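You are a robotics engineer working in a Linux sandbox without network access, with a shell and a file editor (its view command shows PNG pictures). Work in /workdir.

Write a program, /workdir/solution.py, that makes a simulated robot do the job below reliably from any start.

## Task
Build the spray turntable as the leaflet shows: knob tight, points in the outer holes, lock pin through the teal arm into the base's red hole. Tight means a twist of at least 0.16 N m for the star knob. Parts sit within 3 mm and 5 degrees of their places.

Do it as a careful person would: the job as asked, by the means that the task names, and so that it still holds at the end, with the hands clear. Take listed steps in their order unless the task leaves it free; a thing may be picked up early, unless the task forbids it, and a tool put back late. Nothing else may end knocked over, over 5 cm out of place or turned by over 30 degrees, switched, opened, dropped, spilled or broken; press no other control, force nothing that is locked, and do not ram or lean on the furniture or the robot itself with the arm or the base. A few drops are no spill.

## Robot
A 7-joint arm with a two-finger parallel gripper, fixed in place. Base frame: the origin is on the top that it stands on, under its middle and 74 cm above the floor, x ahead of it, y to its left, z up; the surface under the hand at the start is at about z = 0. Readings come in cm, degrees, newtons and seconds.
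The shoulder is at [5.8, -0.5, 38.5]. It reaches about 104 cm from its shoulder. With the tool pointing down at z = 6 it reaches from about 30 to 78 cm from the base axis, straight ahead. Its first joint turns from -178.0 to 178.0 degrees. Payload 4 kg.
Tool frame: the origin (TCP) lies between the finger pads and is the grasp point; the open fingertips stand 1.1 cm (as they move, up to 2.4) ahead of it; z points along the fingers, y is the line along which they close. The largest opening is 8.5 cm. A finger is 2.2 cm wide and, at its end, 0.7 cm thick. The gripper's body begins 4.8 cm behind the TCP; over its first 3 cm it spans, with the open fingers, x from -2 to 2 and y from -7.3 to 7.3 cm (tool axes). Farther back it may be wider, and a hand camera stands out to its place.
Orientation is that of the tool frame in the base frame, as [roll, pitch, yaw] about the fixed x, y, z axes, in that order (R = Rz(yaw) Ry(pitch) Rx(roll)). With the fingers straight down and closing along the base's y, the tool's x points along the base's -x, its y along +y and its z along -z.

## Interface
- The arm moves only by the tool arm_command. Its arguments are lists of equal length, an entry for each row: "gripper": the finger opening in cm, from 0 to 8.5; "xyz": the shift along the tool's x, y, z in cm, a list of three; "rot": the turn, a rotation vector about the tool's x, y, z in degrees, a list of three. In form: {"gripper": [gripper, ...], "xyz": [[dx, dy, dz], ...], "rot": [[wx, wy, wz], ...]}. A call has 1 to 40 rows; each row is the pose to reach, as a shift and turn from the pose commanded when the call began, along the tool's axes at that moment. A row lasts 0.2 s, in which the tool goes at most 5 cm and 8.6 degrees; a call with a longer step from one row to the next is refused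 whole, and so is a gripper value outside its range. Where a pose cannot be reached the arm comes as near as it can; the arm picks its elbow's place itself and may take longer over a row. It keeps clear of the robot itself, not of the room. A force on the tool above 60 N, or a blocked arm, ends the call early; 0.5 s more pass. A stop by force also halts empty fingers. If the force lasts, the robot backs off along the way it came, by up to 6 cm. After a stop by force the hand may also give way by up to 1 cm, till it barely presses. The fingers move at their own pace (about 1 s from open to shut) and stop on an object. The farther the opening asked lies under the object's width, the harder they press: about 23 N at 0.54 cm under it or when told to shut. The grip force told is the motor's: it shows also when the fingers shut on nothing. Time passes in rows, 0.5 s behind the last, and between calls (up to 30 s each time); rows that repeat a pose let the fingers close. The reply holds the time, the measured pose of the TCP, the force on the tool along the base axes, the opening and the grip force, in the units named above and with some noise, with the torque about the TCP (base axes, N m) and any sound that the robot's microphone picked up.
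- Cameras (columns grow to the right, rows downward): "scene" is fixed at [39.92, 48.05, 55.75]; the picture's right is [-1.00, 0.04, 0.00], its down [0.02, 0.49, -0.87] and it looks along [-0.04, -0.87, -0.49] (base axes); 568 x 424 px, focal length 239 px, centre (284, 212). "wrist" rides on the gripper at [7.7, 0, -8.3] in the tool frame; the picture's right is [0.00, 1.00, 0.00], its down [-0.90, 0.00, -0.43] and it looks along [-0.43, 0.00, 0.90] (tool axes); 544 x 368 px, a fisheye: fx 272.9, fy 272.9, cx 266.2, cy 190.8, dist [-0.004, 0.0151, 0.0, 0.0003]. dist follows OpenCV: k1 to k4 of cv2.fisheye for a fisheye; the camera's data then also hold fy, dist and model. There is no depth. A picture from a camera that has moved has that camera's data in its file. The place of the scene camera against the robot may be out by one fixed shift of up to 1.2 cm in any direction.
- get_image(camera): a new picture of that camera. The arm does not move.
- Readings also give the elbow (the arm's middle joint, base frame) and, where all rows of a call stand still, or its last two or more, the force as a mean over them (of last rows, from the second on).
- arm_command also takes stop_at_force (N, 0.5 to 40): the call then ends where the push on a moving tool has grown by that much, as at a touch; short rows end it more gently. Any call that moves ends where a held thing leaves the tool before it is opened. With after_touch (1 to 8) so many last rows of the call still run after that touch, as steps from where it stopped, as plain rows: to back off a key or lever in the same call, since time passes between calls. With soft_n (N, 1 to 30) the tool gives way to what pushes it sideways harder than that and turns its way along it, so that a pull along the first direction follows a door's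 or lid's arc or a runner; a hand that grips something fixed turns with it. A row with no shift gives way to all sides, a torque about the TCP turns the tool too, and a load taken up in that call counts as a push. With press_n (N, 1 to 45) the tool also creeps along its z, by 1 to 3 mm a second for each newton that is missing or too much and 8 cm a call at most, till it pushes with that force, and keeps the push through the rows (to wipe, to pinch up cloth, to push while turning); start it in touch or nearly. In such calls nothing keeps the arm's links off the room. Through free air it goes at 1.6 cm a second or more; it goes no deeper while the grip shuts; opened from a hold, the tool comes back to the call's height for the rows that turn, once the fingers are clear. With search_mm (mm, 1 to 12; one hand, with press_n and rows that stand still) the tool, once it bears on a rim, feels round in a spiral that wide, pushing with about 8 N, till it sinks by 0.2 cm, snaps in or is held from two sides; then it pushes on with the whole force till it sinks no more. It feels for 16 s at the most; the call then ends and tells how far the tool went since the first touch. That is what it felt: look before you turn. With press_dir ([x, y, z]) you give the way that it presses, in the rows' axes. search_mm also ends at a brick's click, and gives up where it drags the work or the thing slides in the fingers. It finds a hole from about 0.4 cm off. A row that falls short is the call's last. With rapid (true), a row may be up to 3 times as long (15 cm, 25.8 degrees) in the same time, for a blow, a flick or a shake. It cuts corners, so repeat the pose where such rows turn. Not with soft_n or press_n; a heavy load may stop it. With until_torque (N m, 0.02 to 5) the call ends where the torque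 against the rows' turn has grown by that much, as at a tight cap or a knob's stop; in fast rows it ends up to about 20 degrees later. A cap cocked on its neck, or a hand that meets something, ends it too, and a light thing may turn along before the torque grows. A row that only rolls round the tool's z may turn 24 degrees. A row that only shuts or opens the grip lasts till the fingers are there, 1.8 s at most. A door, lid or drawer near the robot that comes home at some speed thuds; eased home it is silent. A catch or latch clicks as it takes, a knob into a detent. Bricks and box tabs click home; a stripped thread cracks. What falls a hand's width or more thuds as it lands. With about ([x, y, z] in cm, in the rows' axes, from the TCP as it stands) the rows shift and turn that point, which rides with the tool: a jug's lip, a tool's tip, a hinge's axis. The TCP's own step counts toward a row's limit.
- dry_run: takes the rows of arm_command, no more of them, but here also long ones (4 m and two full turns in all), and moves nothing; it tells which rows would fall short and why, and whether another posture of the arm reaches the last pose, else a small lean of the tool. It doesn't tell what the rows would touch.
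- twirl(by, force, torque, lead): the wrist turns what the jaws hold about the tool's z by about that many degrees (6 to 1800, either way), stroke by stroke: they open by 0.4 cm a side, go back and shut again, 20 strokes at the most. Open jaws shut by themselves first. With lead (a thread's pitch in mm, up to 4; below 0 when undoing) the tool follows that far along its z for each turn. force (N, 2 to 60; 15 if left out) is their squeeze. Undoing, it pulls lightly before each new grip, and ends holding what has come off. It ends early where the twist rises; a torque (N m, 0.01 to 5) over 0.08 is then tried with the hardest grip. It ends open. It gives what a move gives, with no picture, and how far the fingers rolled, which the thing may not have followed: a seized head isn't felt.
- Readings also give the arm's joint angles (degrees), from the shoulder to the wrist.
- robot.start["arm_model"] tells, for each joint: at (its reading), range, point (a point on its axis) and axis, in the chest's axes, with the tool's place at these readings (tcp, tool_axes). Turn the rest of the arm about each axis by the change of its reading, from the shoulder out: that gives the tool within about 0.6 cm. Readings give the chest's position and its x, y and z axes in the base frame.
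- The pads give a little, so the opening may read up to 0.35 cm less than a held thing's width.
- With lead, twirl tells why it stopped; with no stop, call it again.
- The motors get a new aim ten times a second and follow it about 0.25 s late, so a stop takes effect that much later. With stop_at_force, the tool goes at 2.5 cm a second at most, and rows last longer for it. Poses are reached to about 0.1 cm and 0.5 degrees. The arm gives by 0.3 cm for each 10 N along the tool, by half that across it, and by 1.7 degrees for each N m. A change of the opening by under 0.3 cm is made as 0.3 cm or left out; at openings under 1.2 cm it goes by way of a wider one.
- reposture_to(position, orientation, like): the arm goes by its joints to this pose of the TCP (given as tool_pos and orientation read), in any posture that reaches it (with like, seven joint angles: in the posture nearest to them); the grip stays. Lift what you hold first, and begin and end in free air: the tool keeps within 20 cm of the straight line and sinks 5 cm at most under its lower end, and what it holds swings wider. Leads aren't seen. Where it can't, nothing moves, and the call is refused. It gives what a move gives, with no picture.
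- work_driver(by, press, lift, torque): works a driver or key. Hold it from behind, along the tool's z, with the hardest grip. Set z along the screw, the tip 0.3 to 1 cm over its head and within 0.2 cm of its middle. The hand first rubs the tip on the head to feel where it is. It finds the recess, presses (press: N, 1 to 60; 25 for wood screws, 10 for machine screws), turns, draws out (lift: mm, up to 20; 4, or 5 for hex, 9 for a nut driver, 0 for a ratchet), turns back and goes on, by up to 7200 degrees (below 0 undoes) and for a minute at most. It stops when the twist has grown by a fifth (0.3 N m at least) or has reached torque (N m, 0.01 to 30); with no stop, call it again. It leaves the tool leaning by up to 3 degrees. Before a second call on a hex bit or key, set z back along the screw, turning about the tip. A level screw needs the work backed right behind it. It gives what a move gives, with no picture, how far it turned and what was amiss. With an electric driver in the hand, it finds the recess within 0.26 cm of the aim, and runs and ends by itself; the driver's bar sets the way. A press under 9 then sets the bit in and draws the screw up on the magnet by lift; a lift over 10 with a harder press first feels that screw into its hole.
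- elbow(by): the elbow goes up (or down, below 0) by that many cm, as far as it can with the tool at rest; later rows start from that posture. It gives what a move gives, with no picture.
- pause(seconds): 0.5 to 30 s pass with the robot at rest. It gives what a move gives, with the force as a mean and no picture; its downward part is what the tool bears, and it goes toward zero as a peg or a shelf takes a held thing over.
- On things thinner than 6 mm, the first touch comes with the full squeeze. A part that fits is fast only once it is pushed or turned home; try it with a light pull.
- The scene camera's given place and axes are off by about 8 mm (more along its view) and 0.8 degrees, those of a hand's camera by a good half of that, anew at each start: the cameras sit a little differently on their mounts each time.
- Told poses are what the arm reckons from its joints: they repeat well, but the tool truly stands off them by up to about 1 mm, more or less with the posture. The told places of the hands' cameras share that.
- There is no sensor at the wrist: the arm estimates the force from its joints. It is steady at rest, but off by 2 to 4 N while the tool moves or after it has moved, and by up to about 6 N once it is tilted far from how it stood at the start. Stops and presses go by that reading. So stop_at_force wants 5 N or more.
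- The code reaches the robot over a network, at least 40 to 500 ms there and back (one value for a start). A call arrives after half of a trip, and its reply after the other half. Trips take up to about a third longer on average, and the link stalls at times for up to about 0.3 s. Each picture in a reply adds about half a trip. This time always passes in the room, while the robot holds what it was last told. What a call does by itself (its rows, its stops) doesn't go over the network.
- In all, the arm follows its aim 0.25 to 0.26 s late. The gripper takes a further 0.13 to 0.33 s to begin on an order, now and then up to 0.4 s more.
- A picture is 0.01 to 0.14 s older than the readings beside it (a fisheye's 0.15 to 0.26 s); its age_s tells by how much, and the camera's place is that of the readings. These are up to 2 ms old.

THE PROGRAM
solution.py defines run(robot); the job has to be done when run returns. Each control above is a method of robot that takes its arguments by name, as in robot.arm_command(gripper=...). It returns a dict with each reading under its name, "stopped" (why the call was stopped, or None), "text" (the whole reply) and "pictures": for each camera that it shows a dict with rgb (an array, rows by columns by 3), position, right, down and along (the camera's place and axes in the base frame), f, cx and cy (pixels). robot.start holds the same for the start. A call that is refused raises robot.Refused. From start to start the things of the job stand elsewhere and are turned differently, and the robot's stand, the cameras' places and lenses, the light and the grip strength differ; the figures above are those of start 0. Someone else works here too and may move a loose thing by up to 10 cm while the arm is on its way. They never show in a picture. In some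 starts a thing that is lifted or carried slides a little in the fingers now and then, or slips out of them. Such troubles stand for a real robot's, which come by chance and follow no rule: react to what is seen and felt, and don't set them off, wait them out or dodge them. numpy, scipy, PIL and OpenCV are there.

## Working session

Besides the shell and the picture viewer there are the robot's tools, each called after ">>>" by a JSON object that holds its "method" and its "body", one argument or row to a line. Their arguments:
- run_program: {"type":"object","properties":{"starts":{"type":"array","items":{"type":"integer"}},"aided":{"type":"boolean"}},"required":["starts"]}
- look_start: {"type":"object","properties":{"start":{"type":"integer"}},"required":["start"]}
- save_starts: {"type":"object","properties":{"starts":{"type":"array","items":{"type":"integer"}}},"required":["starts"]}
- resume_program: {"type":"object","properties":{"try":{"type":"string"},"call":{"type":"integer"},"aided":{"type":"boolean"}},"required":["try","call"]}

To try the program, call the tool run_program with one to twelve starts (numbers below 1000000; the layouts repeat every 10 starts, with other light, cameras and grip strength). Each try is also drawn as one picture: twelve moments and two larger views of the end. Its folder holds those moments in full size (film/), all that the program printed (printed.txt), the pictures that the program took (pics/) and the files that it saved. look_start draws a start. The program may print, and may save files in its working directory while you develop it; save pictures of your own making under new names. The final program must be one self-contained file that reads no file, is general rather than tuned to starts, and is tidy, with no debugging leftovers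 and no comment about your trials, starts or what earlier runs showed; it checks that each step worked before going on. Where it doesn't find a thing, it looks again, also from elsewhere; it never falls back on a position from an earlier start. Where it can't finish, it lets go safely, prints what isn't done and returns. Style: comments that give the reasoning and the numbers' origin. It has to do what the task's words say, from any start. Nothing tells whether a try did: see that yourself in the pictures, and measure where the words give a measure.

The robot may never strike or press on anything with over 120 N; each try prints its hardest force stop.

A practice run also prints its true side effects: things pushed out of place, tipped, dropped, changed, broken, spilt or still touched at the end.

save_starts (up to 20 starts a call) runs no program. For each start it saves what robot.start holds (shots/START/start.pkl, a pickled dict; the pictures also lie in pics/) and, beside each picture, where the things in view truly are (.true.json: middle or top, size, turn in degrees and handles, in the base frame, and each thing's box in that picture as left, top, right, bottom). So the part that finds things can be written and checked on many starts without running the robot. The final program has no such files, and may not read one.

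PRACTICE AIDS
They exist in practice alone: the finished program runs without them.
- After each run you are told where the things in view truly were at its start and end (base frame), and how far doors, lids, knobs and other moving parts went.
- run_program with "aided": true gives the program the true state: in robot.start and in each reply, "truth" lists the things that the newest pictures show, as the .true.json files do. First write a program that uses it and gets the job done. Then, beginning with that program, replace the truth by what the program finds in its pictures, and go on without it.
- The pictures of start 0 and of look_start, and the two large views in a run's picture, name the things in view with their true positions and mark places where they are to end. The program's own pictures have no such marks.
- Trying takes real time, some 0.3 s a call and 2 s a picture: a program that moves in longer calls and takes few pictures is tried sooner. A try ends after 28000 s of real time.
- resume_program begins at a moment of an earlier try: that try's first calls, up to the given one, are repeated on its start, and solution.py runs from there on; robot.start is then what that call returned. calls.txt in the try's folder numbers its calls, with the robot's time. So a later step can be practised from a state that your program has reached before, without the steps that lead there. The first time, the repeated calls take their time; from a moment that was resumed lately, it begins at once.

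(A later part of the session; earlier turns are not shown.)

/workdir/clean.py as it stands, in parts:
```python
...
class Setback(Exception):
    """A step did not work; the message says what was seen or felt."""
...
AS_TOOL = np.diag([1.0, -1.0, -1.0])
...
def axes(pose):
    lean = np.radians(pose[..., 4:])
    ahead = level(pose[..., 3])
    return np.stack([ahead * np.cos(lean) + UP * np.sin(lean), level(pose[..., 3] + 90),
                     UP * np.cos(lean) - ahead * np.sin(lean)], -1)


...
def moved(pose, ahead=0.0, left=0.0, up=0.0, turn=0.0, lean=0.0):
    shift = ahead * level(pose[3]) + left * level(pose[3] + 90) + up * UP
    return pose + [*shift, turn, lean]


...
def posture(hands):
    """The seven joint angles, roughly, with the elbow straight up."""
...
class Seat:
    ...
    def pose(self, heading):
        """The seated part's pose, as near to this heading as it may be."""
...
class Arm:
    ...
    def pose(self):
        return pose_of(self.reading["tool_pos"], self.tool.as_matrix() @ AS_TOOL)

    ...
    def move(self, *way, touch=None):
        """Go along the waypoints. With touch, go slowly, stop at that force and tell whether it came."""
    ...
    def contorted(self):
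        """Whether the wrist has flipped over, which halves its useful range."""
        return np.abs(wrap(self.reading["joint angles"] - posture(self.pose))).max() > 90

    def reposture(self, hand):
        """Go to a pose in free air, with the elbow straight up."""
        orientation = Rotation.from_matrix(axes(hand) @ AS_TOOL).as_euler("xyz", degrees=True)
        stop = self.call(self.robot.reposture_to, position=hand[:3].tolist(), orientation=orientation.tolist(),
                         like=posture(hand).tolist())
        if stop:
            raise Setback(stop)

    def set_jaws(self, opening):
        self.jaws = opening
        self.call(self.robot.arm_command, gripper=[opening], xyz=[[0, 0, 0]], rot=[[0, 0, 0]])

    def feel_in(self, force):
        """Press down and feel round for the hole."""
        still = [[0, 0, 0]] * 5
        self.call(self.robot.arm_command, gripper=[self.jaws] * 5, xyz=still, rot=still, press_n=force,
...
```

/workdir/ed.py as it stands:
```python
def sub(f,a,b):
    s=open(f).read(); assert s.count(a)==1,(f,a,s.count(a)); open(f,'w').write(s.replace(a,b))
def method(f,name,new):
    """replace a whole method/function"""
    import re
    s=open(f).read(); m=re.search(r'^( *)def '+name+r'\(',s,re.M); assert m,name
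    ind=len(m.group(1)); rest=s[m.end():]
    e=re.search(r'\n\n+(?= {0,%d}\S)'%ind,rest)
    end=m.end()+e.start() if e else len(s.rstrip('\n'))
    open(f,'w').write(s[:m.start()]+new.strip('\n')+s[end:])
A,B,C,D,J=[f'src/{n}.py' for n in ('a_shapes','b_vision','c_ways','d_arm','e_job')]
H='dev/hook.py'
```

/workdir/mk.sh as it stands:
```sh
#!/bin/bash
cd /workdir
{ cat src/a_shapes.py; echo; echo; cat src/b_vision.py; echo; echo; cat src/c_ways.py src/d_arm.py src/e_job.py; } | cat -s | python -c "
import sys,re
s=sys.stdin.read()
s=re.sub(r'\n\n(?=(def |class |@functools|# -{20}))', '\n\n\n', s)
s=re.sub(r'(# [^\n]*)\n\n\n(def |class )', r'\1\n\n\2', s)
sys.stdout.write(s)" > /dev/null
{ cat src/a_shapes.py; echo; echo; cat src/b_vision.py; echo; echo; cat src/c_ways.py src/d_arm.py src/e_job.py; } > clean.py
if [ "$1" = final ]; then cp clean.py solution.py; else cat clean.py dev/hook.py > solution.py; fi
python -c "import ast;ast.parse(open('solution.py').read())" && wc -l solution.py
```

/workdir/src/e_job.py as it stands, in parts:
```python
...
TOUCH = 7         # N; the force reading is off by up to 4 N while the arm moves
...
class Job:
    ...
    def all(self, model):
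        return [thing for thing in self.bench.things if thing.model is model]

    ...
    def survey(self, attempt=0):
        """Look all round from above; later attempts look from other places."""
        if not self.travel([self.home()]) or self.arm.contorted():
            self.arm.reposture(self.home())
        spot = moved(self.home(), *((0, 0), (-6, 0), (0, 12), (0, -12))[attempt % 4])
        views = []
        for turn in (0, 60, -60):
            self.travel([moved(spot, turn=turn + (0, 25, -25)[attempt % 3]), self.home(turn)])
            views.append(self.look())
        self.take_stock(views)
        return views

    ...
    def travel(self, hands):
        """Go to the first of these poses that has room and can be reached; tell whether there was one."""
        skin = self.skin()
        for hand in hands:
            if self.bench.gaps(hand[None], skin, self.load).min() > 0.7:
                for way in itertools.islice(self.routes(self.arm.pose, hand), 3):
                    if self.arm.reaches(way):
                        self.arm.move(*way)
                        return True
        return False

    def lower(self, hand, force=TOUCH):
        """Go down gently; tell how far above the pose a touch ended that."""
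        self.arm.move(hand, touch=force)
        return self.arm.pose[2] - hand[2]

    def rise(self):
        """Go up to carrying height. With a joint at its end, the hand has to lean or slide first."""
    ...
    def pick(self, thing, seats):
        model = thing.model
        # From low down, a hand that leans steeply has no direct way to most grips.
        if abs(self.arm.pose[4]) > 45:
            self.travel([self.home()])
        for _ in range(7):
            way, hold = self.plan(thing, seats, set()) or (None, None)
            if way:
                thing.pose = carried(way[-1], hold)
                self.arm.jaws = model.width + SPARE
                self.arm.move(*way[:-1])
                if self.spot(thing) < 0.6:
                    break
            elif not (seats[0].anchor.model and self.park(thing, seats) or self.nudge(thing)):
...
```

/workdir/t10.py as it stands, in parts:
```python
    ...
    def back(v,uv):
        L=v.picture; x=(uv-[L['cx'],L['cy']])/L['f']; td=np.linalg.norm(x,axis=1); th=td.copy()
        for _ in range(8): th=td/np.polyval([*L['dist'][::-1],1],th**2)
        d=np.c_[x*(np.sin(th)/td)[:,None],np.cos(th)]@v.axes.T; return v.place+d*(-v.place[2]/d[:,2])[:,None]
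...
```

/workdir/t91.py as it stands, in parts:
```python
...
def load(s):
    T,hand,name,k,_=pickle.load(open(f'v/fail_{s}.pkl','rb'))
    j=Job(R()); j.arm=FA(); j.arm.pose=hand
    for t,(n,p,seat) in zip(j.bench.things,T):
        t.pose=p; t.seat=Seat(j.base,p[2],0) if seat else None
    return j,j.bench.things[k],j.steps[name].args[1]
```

```bash
cd /workdir && grep -n -e NUDGE -e nudge -e covered -e berths -e SETBACK -e "====" -e "plan " runs/036_start231/log.txt | cut -c1-200; grep -c " dry " runs/036_start231/log.txt; grep " dry " runs/036_start231/log.txt | awk 'NR%60==1' | cut -c1-200
```

```text
24:  27 c15 plan bearing race hand [ 58.41  46.18   3.26 105.    -0.  ] hold [ 0.    0.   -1.46  0.   -0.  ] n6 
44:  68 c34 persist =================== lower bearing race elbow 13 
45:  68 c36 plan roller cage hand [67.66 40.51  3.29 75.   10.  ] hold [ -0.23   0.    -1.42   0.   -10.  ] n6 
65:  96 c55 persist =================== roller cage elbow 5 
66:  96 c57 plan bearing race hand [66.2  47.61  3.3  75.   15.  ] hold [ -0.34   0.    -1.46   0.   -15.  ] n6 
86: 124 c76 persist =================== upper bearing race elbow 5 
87: 124 c76 covered []
88: 124 c78 plan star knob hand [ -0.79  40.68   5.95 142.73   0.  ] hold [ 0.    0.   -1.35  0.    0.  ] n6 
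89: 124 c78 berths star knob [array([ 13.12,  45.79,   2.2 , 261.16,   0.  ]), array([  9.89,  48.14,   2.2 , 265.38,   0.  ])] 
90: 124 c80 plan star knob hand [ -0.79  40.68   5.95 142.73   0.  ] hold [ 0.    0.   -1.35  0.    0.  ] n6 
107: 151 c101 plan lock pin hand [ -1.7   35.81   9.15 105.   -40.  ] hold [ 0.45  0.   -2.3   0.   40.  ] n6 
108: 151 c101 berths lock pin [array([ 23.47,  49.84,   0.98, 250.69,  85.  ]), array([ 21.47,  53.3 ,   0.98, 253.82,  85.  ])] 
109: 151 c103 plan lock pin hand [ -1.7   35.81   9.15 105.   -40.  ] hold [ 0.45  0.   -2.3   0.   40.  ] n6 
129: 184 c127 plan nylon washer hand [59.66 39.09  3.7  90.   -0.  ] hold [ 0.   0.  -1.9  0.  -0. ] n6 
130: 184 c127 berths nylon washer [array([ 53.57,  16.4 ,   0.2 , 199.02,   0.  ]), array([ 55.98,  20.56,   0.2 , 202.37,   0.  ])] 
134: 184 c132 plan nylon washer hand [59.66 39.09  3.7  90.   -0.  ] hold [ 0.   0.  -1.9  0.  -0. ] n6 
152: 215 c154 plan painting point hand [17.78 42.74  4.05 75.   -0.  ] hold [ 0.    0.   -1.95  0.   -0.  ] n6 
153: 215 c154 berths painting point [array([ 16.9 ,  49.98,   2.1 , 257.7 ,   0.  ]), array([ 23.47,  49.84,   2.1 , 250.69,   0.  ])] 
154: 215 c156 plan painting point hand [17.78 42.74  4.05 75.   -0.  ] hold [ 0.    0.   -1.95  0.   -0.  ] n6 
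170: 240 c175 plan teal arm hand [ 63.57  27.7    2.46 350.66  -0.  ] hold [ 4.    0.   -1.56  0.    0.  ] n6 
200: 304 c205 persist =================== teal arm elbow 14 (7s)
201: 304 c205 covered []
205: 304 c210 plan wooden arm hand [ 13.92  25.51   2.92  -0.05 -10.  ] hold [-6.67  0.   -3.23  0.   10.  ] n6 
206: 304 c212 plan wooden arm hand [ 14.15  26.51   2.72  -0.05 -10.  ] hold [-6.67  0.   -3.02  0.   10.  ] n6 
207: 304 c214 plan wooden arm hand [ 14.14  23.05   2.72  -0.05 -10.  ] hold [-6.67  0.   -3.02  0.   10.  ] n6 
208: 304 c216 plan wooden arm hand [ 15.54  24.51   2.46 179.95   5.  ] hold [ 6.86  0.   -2.17  0.   -5.  ] n6 
215: 304 c224 plan wooden arm hand [ 14.41  27.13   2.81  11.95 -35.  ] hold [-5.28  0.   -6.03  0.   35.  ] n6 
225: 304 c235 plan wooden arm hand [ 13.05  26.27   3.07  11.95 -10.  ] hold [-6.67  0.   -3.38  0.   10.  ] n6 
226: 304 c237 plan wooden arm hand [ 16.06  26.51   2.46 179.95  -0.  ] hold [11.    0.   -1.56  0.    0.  ] n6 
227: 304 c237 berths wooden arm [array([ 6.79, 25.52,  0.9 , -0.05,  0.  ]), array([ 7.06, 26.52,  0.9 , -0.05,  0.  ])] (8s)
228: 304 c239 plan wooden arm hand [ 16.06  26.51   2.46 179.95  -0.  ] hold [11.    0.   -1.56  0.    0.  ] n6 
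244: 337 c258 plan wooden arm hand [ 14.12  26.5    2.55  -0.11 -14.98] hold [-6.43  0.   -3.36  0.   14.9 ] n6 
248: 347 c264 SETBACK in spot a close look shows no wooden arm where it was
249: 347 c264 SETBACK in pick a close look shows no wooden arm where it was
266: 368 c280 covered ['lock pin']
267: 368 c280 berths lock pin [] 
514: 368 c528 plan wooden arm hand [ 13.88  24.15   2.73  -0.58 -15.  ] hold [-6.42  0.   -3.62  0.   15.  ] n6 
641: 368 c656 plan wooden arm hand [14.6  27.15  2.46 -0.58 -5.  ] hold [-6.86  0.   -2.17  0.    5.  ] n6 
753: 368 c769 plan wooden arm hand [-11.17  28.84   2.72 -12.58 -10.  ] hold [ 7.12  0.   -0.59  0.   10.  ] n6 
775: 368 c792 plan wooden arm hand [ 13.69  25.63   2.72  11.42 -10.  ] hold [-6.67  0.   -3.02  0.   10.  ] n6 
1037: 368 c1055 plan wooden arm hand [16.35 22.63  2.46 -0.58 -5.  ] hold [-6.86  0.   -2.17  0.    5.  ] n6 
1179: 368 c1198 plan wooden arm hand [-14.28  27.44   2.73  -0.58 -15.  ] hold [ 7.1   0.    0.01  0.   15.  ] n6 
1195: 368 c1215 plan wooden arm hand [ 16.6   27.13   2.46 179.42   5.  ] hold [14.83  0.   -2.87  0.   -5.  ] n6 
1196: 368 c1215 berths wooden arm [array([ 6.74, 24.22,  0.9 , -0.58,  0.  ]), array([ 7.57, 27.22,  0.9 , -0.58,  0.  ])] (25s)
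1212: 368 c1232 plan wooden arm hand [ 16.6   27.13   2.46 179.42   5.  ] hold [14.83  0.   -2.87  0.   -5.  ] n6 
1229: 504 c1253 plan wooden arm hand [ 14.58  27.16   2.49 179.55   5.05] hold [ 6.86  0.   -2.17  0.   -5.  ] n6 
1253: 538 c1275 persist =================== wooden arm elbow 8 (45s)
1259: 558 c1284 nudge True [57.36 18.55  0.2  19.2  -0.  ] (2s)
1260: 558 c1284 NUDGE nylon washer True
1261: 558 c1286 plan nylon washer hand [57.36 18.55  2.29 19.2  -0.  ] hold [ 0.    0.   -2.09  0.   -0.  ] n6 
1263: 560 c1288 SETBACK in spot the nylon washer lies 3 cm from where it was
1264: 560 c1288 SETBACK in pick the nylon washer lies 3 cm from where it was
1280: 581 c1306 plan nylon washer hand [54.81 16.97  2.29 19.2   0.  ] hold [ 0.    0.   -2.09  0.   -0.  ] n6 
1300: 613 c1325 persist =================== nylon washer elbow 7 (10s)
1305: 630 c1333 nudge True [ 5.63 49.32  2.2  25.82  0.  ] 
1306: 630 c1333 NUDGE star knob True
1307: 630 c1335 plan star knob hand [ 5.63 49.32  3.55 85.82  0.  ] hold [ 0.    0.   -1.35  0.    0.  ] n6 
1310: 633 c1339 plan star knob hand [ 6.41 48.93  3.55 89.4   0.  ] hold [ 0.    0.   -1.35  0.    0.  ] n6 
1330: 656 c1357 persist =================== star knob elbow 2 (3s)
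1361: 936 c1425 persist =================== tightening the knob elbow 7 
1364: 942 c1429 nudge True [ 19.62  46.64   0.98 201.49  85.  ] (2s)
1365: 942 c1429 NUDGE lock pin True
1366: 942 c1431 plan lock pin hand [ 21.26  47.28   2.46 201.49  50.  ] hold [ 0.   0.  -2.3  0.  35. ] n6 
1421:1009 c1483 persist =================== lock pin elbow 19 (5s)
1422:1009 c1485 plan painting point hand [  9.3   33.44   4.95 120.    -0.  ] hold [ 0.    0.   -1.95  0.   -0.  ] n6 
1442:1037 c1504 persist =================== painting point 1 elbow 6 
1443:1037 c1506 plan painting point hand [17.18 49.76  4.05 75.   -0.  ] hold [ 0.    0.   -1.95  0.   -0.  ] n6 
1463:1066 c1525 persist =================== painting point 2 elbow 5 
1464:1066 c1527 plan painting point hand [ 3.88 34.05  4.95 90.   -0.  ] hold [ 0.    0.   -1.95  0.   -0.  ] n6 
1484:1094 c1546 persist =================== painting point 3 elbow 4 
1485:1094 c1548 plan painting point hand [ 4.7  39.96  4.95 90.   -0.  ] hold [ 0.    0.   -1.95  0.   -0.  ] n6 
1505:1121 c1567 persist =================== painting point 4 elbow 3 
960
 184 c124   dry would fall short: row 36, 37, 38, 39, 40 (row 36: joint 6 at its end (1 is at the shoulder); short by 1.1 cm and 224.0 degrees; another posture of the
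 368 c317   dry would fall short: row 31, 32, 33, 34, 35 (row 31: the arm would meet the robot's body; short by 0.9 cm and 179.0 degrees; another posture of the arm r
 368 c377   dry would fall short: row 31 (row 31: the arm would meet the robot's body; short by 0.9 cm and 182.0 degrees; another posture of the arm reaches the last 
 368 c437   dry would fall short: row 31, 32, 33, 34, 35, 36 (row 31: the arm would meet the robot's body; short by 0.9 cm and 179.0 degrees; another posture of the a
 368 c497   dry would fall short: row 31 (row 31: the arm would meet the robot's body; short by 0.9 cm and 184.0 degrees; no clear posture reaches the last pose from 
 368 c559   dry would fall short: row 32, 33, 34, 35, 36, 37, 38 (row 32: the arm would meet the robot's body; short by 0.9 cm and 176.0 degrees; another posture of t
 368 c619   dry would fall short: row 32, 33, 34, 35, 36, 37 (row 32: the arm would meet the robot's body; short by 0.9 cm and 175.0 degrees; another posture of the a
 368 c681   dry would fall short: row 31 (row 31: the arm would meet the robot's body; short by 0.9 cm and 185.0 degrees; no clear posture reaches the last pose from 
 368 c741   dry would fall short: row 27, 28 (row 27: the arm would meet the robot's body; short by 1.0 cm and 0.0 degrees; another posture of the arm reaches the las
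 368 c805   dry would fall short: row 31 (row 31: the arm would meet the robot's body; short by 1.0 cm and 187.0 degrees; no clear posture reaches the last pose from 
 368 c865   dry would fall short: row 31 (row 31: the arm would meet the robot's body; short by 1.0 cm and 188.0 degrees; another posture of the arm reaches the last 
 368 c925   dry would fall short: row 31 (row 31: the arm would meet the robot's body; short by 1.0 cm and 190.0 degrees; another posture of the arm reaches the last 
 368 c985   dry would fall short: row 31 (row 31: the arm would meet the robot's body; short by 1.0 cm and 192.0 degrees; no clear posture reaches the last pose from 
 368 c1045   dry would fall short: row 32, 33, 34, 35, 36, 37, 38 (row 32: the arm would meet the robot's body; short by 0.9 cm and 185.0 degrees; another posture of t
 368 c1107   dry would fall short: row 28, 29 (row 28: the arm would meet the robot's body; short by 3.0 cm and 0.0 degrees; another posture of the arm reaches the las
 368 c1167   dry would fall short: row 31, 32, 33, 34, 35, 36 (row 31: the arm would meet the robot's body; short by 0.9 cm and 174.0 degrees; another posture of the a
```

```bash
cd /workdir && sed -n '201,268p' runs/036_start231/log.txt | cut -c1-230; ls runs | grep -E "start[0-9]*1$"
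```

```text
 304 c205 covered []
 304 c206   dry would fall short: row 21, 22, 23, 24, 25, 26 (row 21: the arm would meet the robot's body; short by 0.5 cm and 3.0 degrees; another posture of the arm
 304 c207   dry would fall short: row 31, 32, 33, 34, 35, 36 (row 31: the arm would meet the robot's body; short by 0.5 cm and 0.0 degrees; another posture of the arm
 304 c208   dry would fall short: row 29, 30, 31, 32, 33, 34 (row 29: the arm would meet the robot's body; short by 0.5 cm and 1.0 degrees; another posture of the arm
 304 c210 plan wooden arm hand [ 13.92  25.51   2.92  -0.05 -10.  ] hold [-6.67  0.   -3.23  0.   10.  ] n6 
 304 c212 plan wooden arm hand [ 14.15  26.51   2.72  -0.05 -10.  ] hold [-6.67  0.   -3.02  0.   10.  ] n6 
 304 c214 plan wooden arm hand [ 14.14  23.05   2.72  -0.05 -10.  ] hold [-6.67  0.   -3.02  0.   10.  ] n6 
 304 c216 plan wooden arm hand [ 15.54  24.51   2.46 179.95   5.  ] hold [ 6.86  0.   -2.17  0.   -5.  ] n6 
 304 c217   dry would fall short: row 24, 25, 26, 27 (row 24: the arm would meet the robot's body; short by 2.3 cm and 0.0 degrees; another posture of the arm reaches
 304 c218   dry would fall short: row 33, 34, 35, 36 (row 33: the arm would meet the robot's body; short by 2.3 cm and 0.0 degrees; another posture of the arm reaches
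 304 c219   dry would fall short: row 30, 31, 32, 33 (row 30: the arm would meet the robot's body; short by 2.3 cm and 0.0 degrees; another posture of the arm reaches
 304 c220   dry would fall short: row 23, 24, 25, 26, 27 (row 23: the arm would meet the robot's body; short by 0.6 cm and 3.0 degrees; another posture of the arm rea
 304 c221   dry would fall short: row 32, 33, 34, 35, 36 (row 32: the arm would meet the robot's body; short by 0.6 cm and 0.0 degrees; another posture of the arm rea
 304 c222   dry would fall short: row 30, 31, 32, 33, 34 (row 30: the arm would meet the robot's body; short by 0.6 cm and 2.0 degrees; another posture of the arm rea
 304 c224 plan wooden arm hand [ 14.41  27.13   2.81  11.95 -35.  ] hold [-5.28  0.   -6.03  0.   35.  ] n6 
 304 c225   dry would fall short: row 23, 24, 25, 26, 27, 28 (row 23: the arm would meet the robot's body; short by 0.5 cm and 3.0 degrees; another posture of the arm
 304 c226   dry would fall short: row 32, 33, 34, 35, 36, 37 (row 32: the arm would meet the robot's body; short by 0.6 cm and 0.0 degrees; another posture of the arm
 304 c227   dry would fall short: row 29, 30, 31, 32, 33, 34 (row 29: the arm would meet the robot's body; short by 0.4 cm and 1.0 degrees; another posture of the arm
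 304 c228   dry would fall short: row 23, 24, 25, 26, 27, 28 (row 23: the arm would meet the robot's body; short by 0.3 cm and 2.0 degrees; another posture of the arm
 304 c229   dry would fall short: row 32, 33, 34, 35, 36, 37 (row 32: the arm would meet the robot's body; short by 0.4 cm and 0.0 degrees; another posture of the arm
 304 c230   dry would fall short: row 30, 31, 32, 33, 34, 35 (row 30: the arm would meet the robot's body; short by 0.4 cm and 1.0 degrees; another posture of the arm
 304 c231   dry would fall short: row 23, 24, 25, 26, 27 (row 23: the arm would meet the robot's body; short by 0.4 cm and 2.0 degrees; another posture of the arm rea
 304 c232   dry would fall short: row 32, 33, 34, 35, 36 (row 32: the arm would meet the robot's body; short by 0.4 cm and 0.0 degrees; another posture of the arm rea
 304 c233   dry would fall short: row 29, 30, 31, 32, 33 (row 29: the arm would meet the robot's body; short by 0.4 cm and 1.0 degrees; another posture of the arm rea
 304 c235 plan wooden arm hand [ 13.05  26.27   3.07  11.95 -10.  ] hold [-6.67  0.   -3.38  0.   10.  ] n6 
 304 c237 plan wooden arm hand [ 16.06  26.51   2.46 179.95  -0.  ] hold [11.    0.   -1.56  0.    0.  ] n6 
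 304 c237 berths wooden arm [array([ 6.79, 25.52,  0.9 , -0.05,  0.  ]), array([ 7.06, 26.52,  0.9 , -0.05,  0.  ])] (8s)
 304 c239 plan wooden arm hand [ 16.06  26.51   2.46 179.95  -0.  ] hold [11.    0.   -1.56  0.    0.  ] n6 
 320 c242   pic 42
 320 c242 spot wooden arm 0.10 [  4.96  26.48   0.9  180.04  -0.  ] err[-0.04 -0.02 -0.  ] a0.0 tilt0 
 322 c244   pic 43
 322 c244 spot wooden arm 0.05 [  4.91  26.48   0.9  180.01   0.  ] err[-0.09 -0.02 -0.  ] a0.0 tilt0 
 326 c246    arm_c {'stop_at_force': 10} [15.91, 26.43, 2.47] F [-0.4, 1.0, 0.3] o 5.34 [ 76  52   9 137  37 -11  73] 
 328 c247 pick [11.   -0.   -1.56 -0.    0.1 ] o4.02 
 330 c250   pic 44
 330 c250 measure_hold s0.99 [10.95 -0.02 -1.56 -0.12 -0.21] [   7.16   26.52    0.89 -180.04   -0.28] err[ 0.06  0.02 -0.21] a-0.0 tilt0 
 330 c250 track  
 331 c252   pic 45
 331 c252 measure_hold s0.99 [10.95 -0.02 -1.56 -0.11 -0.22] [   7.15   26.52    0.88 -180.03   -0.29] err[ 0.05  0.02 -0.22] a-0.0 tilt0 
 331 c252 track  
 334 c254    arm_c {'stop_at_force': 7} [18.0, 26.49, 2.47] F [0.5, 2.0, -1.6] o 4.02 [ 70  52   7 135  40  -8  74] 
 334 c254 insert True [  -0.02   -0.02    0.05 -360.06    0.08] hand [ 18.02  26.51   2.42 180.06   0.22] 
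 334 c254 straighten True [   7.15   26.52    0.88 -180.03   -0.29] 
 337 c258 plan wooden arm hand [ 14.12  26.5    2.55  -0.11 -14.98] hold [-6.43  0.   -3.36  0.   14.9 ] n6 
 345 c262   pic 46
 345 c262 spot wooden arm 0.27 [ 6.96 26.49  0.71 -0.03 -0.13] err[-0.14 -0.01 -0.19] a-0.0 tilt0 
 347 c264   pic 47
 347 c264 SETBACK in spot a close look shows no wooden arm where it was
 347 c264 SETBACK in pick a close look shows no wooden arm where it was
 357 c272   pic 48
 362 c276   pic 49
 368 c280   pic 50
 368 c280 take_stock mount [-0.37  0.07 -1.19 -0.07  0.32 -0.47]
        base [ 35.01  29.94  -0.   146.47  -0.  ] err[ 0.01 -0.06 -0.  ] a-0.5 tilt0
        bearing board [62.85 43.25  0.   11.06  0.  ]
        point block [  4.16  37.07  -0.   173.4   -0.  ]
        wooden arm [ 1.57 27.28  0.9  -0.58  0.  ] err[ 0.07 -0.02 -0.  ] a-0.6 tilt0
        star knob [10.06 48.08  2.2  26.22  0.  ] err[ 0.16 -0.12 -0.  ] tilt0
        lock pin [ 19.78  46.45   0.98 210.34  85.  ] err[ 0.16 -0.31  0.04] tilt85
        painting point [ 9.3  33.46  3.    0.   -0.  ] err[ 0.1  -0.14 -0.  ] tilt0
        painting point [ 3.85 34.05  3.    0.   -0.  ] err[ 0.15 -0.15 -0.  ] tilt0
        painting point [ 4.68 39.99  3.    0.   -0.  ] err[ 0.28 -0.11 -0.  ] tilt0
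        painting point [17.19 49.8   2.1   0.   -0.  ] err[ 0.19 -0.3  -0.  ] tilt0
        nylon washer [53.61 16.43  0.35 19.2   0.11] err[-0.09  0.03  0.15] tilt0
        leaflet [ 42.59  11.67  -0.   442.34   0.  ] (7s)
 368 c280 covered ['lock pin']
 368 c280 berths lock pin [] 
 368 c281   dry would fall short: row 32, 33, 34, 35, 36, 37, 38 (row 32: the arm would meet the robot's body; short by 0.8 cm and 176.0 degrees; another posture of t
002_start1
009_start21
010_start21
014_start41
015_start51
016_start51
017_start51
021_start61
022_start61
022_start71
028_start61
031_start201
031_start211
033_start221
034_start21
036_start231
```

```bash
cd /workdir && sed -n '106,124p;293,345p' runs/036_start234/log.txt | cut -c1-230
```

```text
 174 c100 berths lock pin [array([ 23.14,  24.31,   0.98, 234.82,  85.  ]), array([ 64.89,  -8.08,   0.98, 172.19,  85.  ])] 
 174 c102 plan lock pin hand [65.17 36.9   9.15 30.   40.  ] hold [ -0.45   0.    -2.3    0.   -40.  ] n6 
 181 c104   pic 23
 181 c104 spot lock pin 0.03 [66.19 37.46  7.1  30.   -0.  ] err[-0.01 -0.04 -0.  ] tilt0 
 183 c106   pic 24
 183 c106 spot lock pin 0.02 [66.18 37.48  7.1  30.   -0.  ] err[-0.02 -0.02 -0.  ] tilt0 
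 189 c108    arm_c {'stop_at_force': 10} [65.14, 36.82, 9.17] F [1.4, 1.0, -0.8] o 3.15 [ 36  58   6  96  11 -13 -17] 
 190 c109 pick [ -0.42   0.    -2.38  -0.   -40.  ] o1.75 
 198 c113   pic 25
 198 c113 measure_hold s0.98 [ -0.4   -0.01  -2.45   0.   -40.08] [ 55.62  -5.06  10.58 -50.77 -85.44] err[ 0.01 -0.08 -0.04] tilt85 
 198 c113 track  
 200 c115   pic 26
 200 c115 measure_hold s0.95 [ -0.45  -0.01  -2.49  -0.   -40.61] [ 55.66  -4.97   6.92 -50.79 -85.33] err[-0.04 -0.09 -0.  ] tilt85 
 200 c115 track  
 207 c117    arm_c {'stop_at_force': 7} [57.0, -6.54, 2.73] F [1.1, 0.8, 0.0] o 1.75 [-20  86   0  36 -21  98 -26] 
 207 c117 insert True [   0.03    0.01   -0.02 -360.09    0.09] hand [ 56.97  -6.55   2.75 309.29 -44.39] 
 207 c117 straighten  
 210 c121 plan nylon washer hand [ 40.15  -3.33   3.7  330.     0.  ] hold [ 0.   0.  -1.9  0.   0. ] n6 
 210 c121 berths nylon washer [array([ 53.73, -14.53,   0.2 , 163.07,   0.  ]), array([ 59.54,  -2.14,   0.2 , 177.71,   0.  ])] 
 743 c335 persist =================== tightening the knob elbow 8 
 751 c339   pic 63
 751 c339 SETBACK in spot a close look shows no lock pin where it was
 751 c339 SETBACK in nudge a close look shows no lock pin where it was
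 762 c347   pic 64
 768 c351   pic 65
 776 c355   pic 66
 776 c355 take_stock mount [-0.47 -0.62  0.24 -0.28  0.29 -0.21]
        base [ 44.16  14.96  -0.   229.31  -0.  ] err[ 0.06 -0.04 -0.  ] a0.3 tilt0
        bearing board [40.22 -8.63  0.   48.44 -0.  ] err[ 0.02 -0.03  0.  ] a0.4 tilt0
        point block [66.72 31.19 -0.   66.28 -0.  ] err[ 0.02 -0.01 -0.  ] a0.3 tilt0
        lock pin none
        painting point [61.71 27.35  3.    0.    0.  ] err[ 0.01 -0.05 -0.  ] tilt0
        painting point [ 47.42 -15.81   2.1    0.     0.  ] err[ 0.02 -0.01 -0.  ] tilt0
        painting point [69.39 30.    3.    0.    0.  ] err[-0.01 -0.   -0.  ] tilt0
        painting point [63.94 32.39  3.    0.    0.  ] err[-0.06 -0.01 -0.  ] tilt0
        leaflet [ 39.46  47.52   0.   336.05   0.  ] (6s)
 788 c359   pic 67
 788 c359 seek [ 55.69  -5.16   0.98 128.79  85.  ] err[ 0.   -0.06  0.04] tilt85 
 788 c361 plan lock pin hand [ 56.08  -5.65   2.98 308.79 -30.  ] hold [  0.45   0.    -2.05   0.   -55.  ] n6 
 794 c364   pic 68
 794 c364 spot lock pin 0.03 [ 55.71  -5.17   0.98 308.7  -85.  ] err[ 0.03 -0.07  0.04] tilt85 
 797 c366   pic 69
 797 c366 spot lock pin 0.05 [ 55.74  -5.22   0.98 308.47 -85.  ] err[ 0.06 -0.11  0.04] tilt85 
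 802 c368    arm_c {'stop_at_force': 10} [56.13, -5.76, 2.98] F [1.2, 1.0, 1.1] o 3.08 [-18  72  -3  63 -15  71 -27] 
 804 c369 pick [  0.42   0.    -2.1    0.   -55.2 ] o1.79 
 819 c374    elbow {'by': 30} [40.02, 8.85, 16.96] F [1.5, 1.0, -0.7] o 1.79 [-59  59 -40 130 -52  24 158] ['out of reach, approached as far as the arm can: row 1']
 819 c375   pic 70
 819 c375 measure_hold s0.89 [  0.44   0.02  -2.08  -0.   -55.58] [40.51 10.71 16.15 74.94 -0.25] err[ 0.   -0.11  0.15] tilt0 
 819 c375 track [ 44.11  14.91   5.4  228.8    0.  ] err[ 0.01 -0.09 -0.  ] a-0.2 tilt0 
 823 c377    elbow {'by': 30} [40.01, 8.89, 17.05] F [1.3, 1.7, -0.5] o 1.79 [-46  52 -21 131 -69  40 174] ['out of reach, approached as far as the arm can: row 1']
 823 c378   pic 71
 823 c378 measure_hold s0.91 [  0.44   0.01  -2.08   0.   -55.74] [40.48 10.73 16.22 74.97 -0.31] err[-0.02 -0.08  0.12] tilt1 
 823 c378 track [ 44.07  14.91   5.4  228.82   0.  ] err[-0.03 -0.09 -0.  ] a-0.2 tilt0 
 826 c380    elbow {'by': 30} [39.93, 8.87, 14.5] F [1.3, 3.0, -0.2] o 1.79 [-50  59 -27 130 -66  33 175] ['out of reach, approached as far as the arm can: row 1']
 830 c381    arm_c {'stop_at_force': 7} [39.92, 8.89, 9.55] F [0.6, 0.7, -0.7] o 1.79 [-62  76 -42 127 -40  13 155] 
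 830 c381 insert True [-0.02  0.02  0.04 -0.09  0.16] hand [39.94  8.87  9.51 75.   55.74] 
 832 c382    arm_c {'stop_at_force': 12} [40.01, 8.87, 9.5] F [-0.1, 0.4, -1.1] o 1.79 [-63  77 -44 127 -34  12 149] 
 834 c383    arm_c {'stop_at_force': 7} [39.98, 8.86, 8.74] F [0.8, 1.3, -0.7] o 1.79 [-63  78 -44 126 -34  11 150] 
 834 c383 straighten  
 839 c386    elbow {'by': 30} [39.98, 8.82, 12.77] F [1.8, 1.7, -1.2] o 2.85 [-54  64 -32 129 -64  26 174] ['out of reach, approached as far as the arm can: row 1']
 839 c387   pic 72
 839 c387 track [ 44.06  14.9    5.4  229.05   0.  ] err[-0.04 -0.1  -0.  ] a0.1 tilt0 
 839 c387 sits lock pin True share 0.97 [ 0.04  0.02 -0.1   0.   -0.  ] 
 839 c387 confirm lock pin True [40.48 10.74  7.3  74.95  0.  ] err[-0.02 -0.06  0.1 ] tilt0 
 839 c387 persist =================== lock pin elbow 31 (10s)
 846 c390    elbow {'by': 30} [42.4, 12.07, 24.85] F [1.7, 0.5, 0.7] o 2.85 [ -46   28  -63  136 -122   -8  162] ['out of reach, approached as far as the arm can: row 1']
 851 c392    elbow {'by': 30} [44.12, 14.97, 34.99] F [0.8, 0.3, 0.5] o 2.85 [ -12   15  -41  106 -166  -54  167] ['out of reach, approached as far as the arm can: row 1']
 851 c394 plan painting point hand [61.71 27.35  4.95 30.    0.  ] hold [ 0.    0.   -1.95  0.    0.  ] n6 
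 857 c396    elbow {'by': 30} [53.96, 21.36, 22.36] F [1.3, -0.5, 0.9] o 3.72 [  12   38  -20   90 -164  -49  169] ['out of reach, approached as far as the arm can: row 1']
 861 c398    elbow {'by': 30} [61.71, 27.3, 11.76] F [0.3, -0.3, 0.8] o 3.72 [  19   60  -15   64 -165  -57  175] ['out of reach, approached as far as the arm can: row 1']
 861 c399   pic 73
 861 c399 spot painting point 0.05 [61.76 27.37  3.   30.   -0.  ] err[ 0.06 -0.03 -0.  ] tilt0 
```

```bash
cd /workdir && python - <<'E'
import pickle
for n in (45,46,47,48):
    r=pickle.load(open(f'runs/036_start231/{n:03d}.pkl','rb'))
    print(n,r['tool_pos'] if 'tool_pos' in r else '',[(t['centre'],t['yaw']) for t in r['truth'] if t['name']=='upper cross arm'])
E
tail -n 8 runs/036_start234/calls.txt | cut -c1-200
cp clean.py solution.py; cat >> solution.py <<'E'

def run(robot):
    arm=Arm(robot); np.set_printoptions(precision=0,suppress=True)
    home=arm.pose.copy(); print(home,arm.reading['joint angles'],posture(home))
    for lean in (0,15,30,45):
        goal=moved(home,lean=lean)
        try:
            arm.reposture(goal); print('direct',lean,'ok',arm.reading['joint angles']); break
        except Setback as e: print('direct',lean,e,posture(goal))
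    if arm.contorted():
      for lean in (15,30,45):
        goal=moved(home,lean=lean)
        try:
            arm.move(goal); print(arm.reading['joint angles']); arm.reposture(goal); print('moved',lean,'ok',arm.reading['joint angles']); break
        except Setback as e: print('moved',lean,e,posture(goal))
E
```

```text
45  [([7.1, 26.5, 1.1], 180.0)]
46  [([7.1, 26.5, 0.9], 180.0)]
47  [([1.5, 27.3, 0.9], 180.0)]
48  [([1.5, 27.3, 0.9], 180.0)]
491 1012.3 s arm_command
492 1013.9 s arm_command
493 1014.2 s get_image
494 1015.0 s dry_run
495 1017.6 s arm_command
496 1019.7 s elbow
497 1022.2 s arm_command
498 1023.8 s elbow
```

>>> {"method": "resume_program", "body": {
  "try": "036_start234",
  "call": 498,
  "aided": true
}}

```text
start 234: the program ran to its end; ended at 1035 s after 2 calls; force stops 0; side effects: none; picture: runs/037_start234/film.png
truly, at the start (base frame, cm): turntable base middle [44.1, 15.0, 4.1], turned -131.0 degrees; bearing race middle [40.2, -13.9, 1.8], turned 48.0 degrees; roller cage middle [34.8, -9.2, 1.9], turned 48.0 degrees; bearing race middle [45.5, -8.0, 1.8], turned 48.0 degrees; lower cross arm middle [15.6, -7.5, 0.9], turned -127.0 degrees; upper cross arm middle [58.2, 45.0, 0.9], turned 33.0 degrees; nylon washer middle [40.1, -3.2, 1.8], turned 48.0 degrees; lock pin middle [66.2, 37.5, 4.4], turned 66.0 degrees; painting point middle [67.3, 25.0, 3.7], turned 66.0 degrees; painting point middle [61.8, 27.4, 3.7], turned 66.0 degrees; painting point middle [69.5, 30.1, 3.7], turned 66.0 degrees; painting point middle [64.0, 32.5, 3.7], turned 66.0 degrees; star knob middle [71.7, 35.1, 3.8], turned 66.0 degrees; bearing board middle [40.2, -8.6, 0.8], turned 48.0 degrees
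truly, at the end (base frame, cm): turntable base middle [44.1, 15.0, 4.1], turned -131.0 degrees; lower cross arm middle [44.1, 15.0, 5.4], turned -131.0 degrees; upper cross arm middle [44.1, 15.0, 5.4], turned -41.0 degrees; nylon washer middle [44.1, 15.0, 6.5], turned 91.0 degrees; lock pin middle [40.6, 10.9, 4.5], turned 107.0 degrees; painting point middle [34.3, 3.6, 7.5], turned 46.0 degrees; painting point middle [53.9, 26.4, 7.5], turned 67.0 degrees; painting point middle [55.5, 5.2, 7.6], turned 36.0 degrees; painting point middle [32.7, 24.8, 7.4], turned 81.0 degrees; star knob middle [44.1, 15.0, 8.2], turned 47.0 degrees; bearing board middle [40.2, -8.6, 0.8], turned 48.0 degrees; point block middle [66.6, 31.2, 1.2], turned 66.0 degrees
[44. 15. 35. 22. 10.] [-9.4, 14.1, -37.9, 105.6, -168.1, -53.9, 168.6] [ 21.  11.   0. 106.   0.  53.   0.]
direct 0 the robot refused a move (it found no way there; nothing moved) [ 21.  11.   0. 106.   0.  53.   0.]
direct 15 ok [18.2, 2.6, -3.3, 121.0, 0.3, 31.5, 0.0]
```

```bash
cd /workdir && python - <<'E'
from ed import *
method(D,'reposture','''
    def reposture(self, hand):
        """Go to a pose in free air with the elbow straight up, if the robot finds a way. The more
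        the hand leans, the straighter the wrist is, and the less it swings as it flips back."""
        for pose in (moved(hand, lean=lean) for lean in (0, 15, 30)):
            orientation = Rotation.from_matrix(axes(pose) @ AS_TOOL).as_euler("xyz", degrees=True)
            try:
                self.reading = self.robot.reposture_to(position=pose[:3].tolist(), orientation=orientation.tolist(),
                                                       like=posture(pose).tolist())
            except self.robot.Refused:
                continue
            if self.reading["stopped"]:
                raise Setback(self.reading["stopped"])
            return
''')
sub(J,'''        if not self.travel([self.home()]) or self.arm.contorted():
            self.arm.reposture(self.home())
        spot =''','''        self.go_home()
        spot =''')
sub(J,'''    def lower(self, hand, force=TOUCH):''','''    def go_home(self):
        if not self.travel([self.home()]) or self.arm.contorted():
            self.arm.reposture(self.home())

    def lower(self, hand, force=TOUCH):''')
sub(J,'''        if abs(self.arm.pose[4]) > 45:
            self.travel([self.home()])
''','''        if abs(self.arm.pose[4]) > 45 or self.arm.contorted():
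            self.go_home()
''')
E
python - <<'E'
import pickle,cv2,numpy as np
ims=[]
for run,n in (('036_start234',63),('036_start234',64)):
    r=pickle.load(open(f'/workdir/runs/{run}/{n:03d}.pkl','rb')); ims.append(r['pictures']['wrist']['rgb'][...,::-1]); print([(t['centre'],t['yaw']) for t in r['truth'] if t['name']=='lock pin'], [t for t in r['dev']['things'] if t[0]=='lock pin'])
cv2.imwrite('/workdir/v/a.png',np.hstack(ims))
E
grep -n -e SETBACK -e NUDGE -e nudge -e seek runs/036_start230/log.txt | cut -c1-200
```

```text
[([54.0, -3.0, 0.7], 33.0)] [('lock pin', array([ 55.68753504,  -4.95423762,   1.26181017, -50.8       ,
       -84.91464943]), False)]
[([54.0, -3.0, 0.7], 33.0)] [('lock pin', None, False)]
194: 350 c189 nudge True [ 68.7  -32.35   1.8    0.     0.  ] (2s)
195: 350 c189 NUDGE nylon washer True
198: 354 c193 SETBACK in spot a close look shows no nylon washer where it was
199: 354 c193 SETBACK in pick a close look shows no nylon washer where it was
243: 452 c242 nudge True [46.85 19.13  2.2  19.64  0.  ] (2s)
244: 452 c242 NUDGE star knob True
298: 787 c335 nudge True [ 24.54  15.43   0.98 138.43  85.  ] (3s)
299: 787 c335 NUDGE lock pin True
302: 794 c340 SETBACK in spot a close look shows no lock pin where it was
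303: 794 c340 SETBACK in pick a close look shows no lock pin where it was
```

View /workdir/v/a.png

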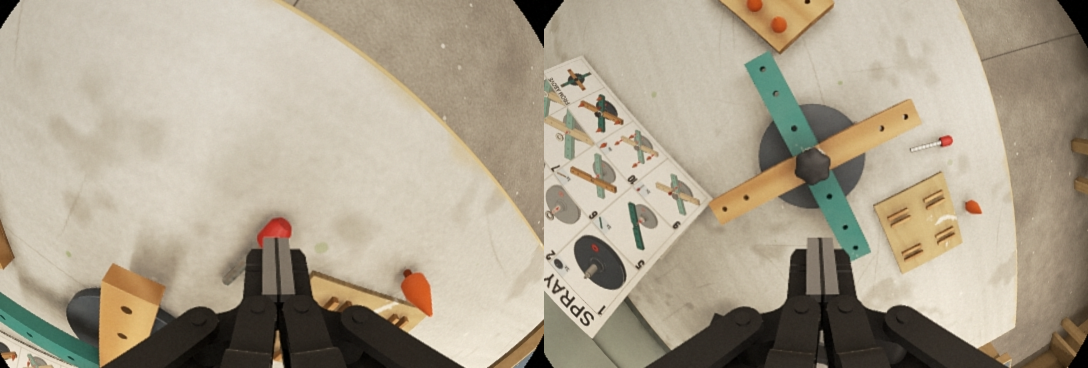

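```bash
cd /workdir && python - <<'E'
from ed import *
sub(J,'''                    self.arm.move(*way)
                    # If a close look shows it otherwise, it may not need the push at all.
                    if self.spot(thing) < 0.6:
                        self.arm.move((entry + start) / 2)
                        if self.lower(start, 10) < 0.25:
                            self.arm.move(end, touch=10)
                            thing.pose = thing.pose + (self.arm.pose - start) * [1, 1, 0, 0, 0]
                        self.arm.move(start, entry)
                    return True
''','''                    self.arm.move(*way, (entry + start) / 2)
                    if self.lower(start, 10) < 0.25:
                        self.arm.move(end, touch=10)
                        thing.pose = thing.pose + (self.arm.pose - start) * [1, 1, 0, 0, 0]
                        self.arm.move(start)
                    self.arm.move(entry)
                    return True
''')
E
./mk.sh && awk 'length>120' src/*.py; rm -rf src_038; cp -r src src_038
```

```text
1885 solution.py
```

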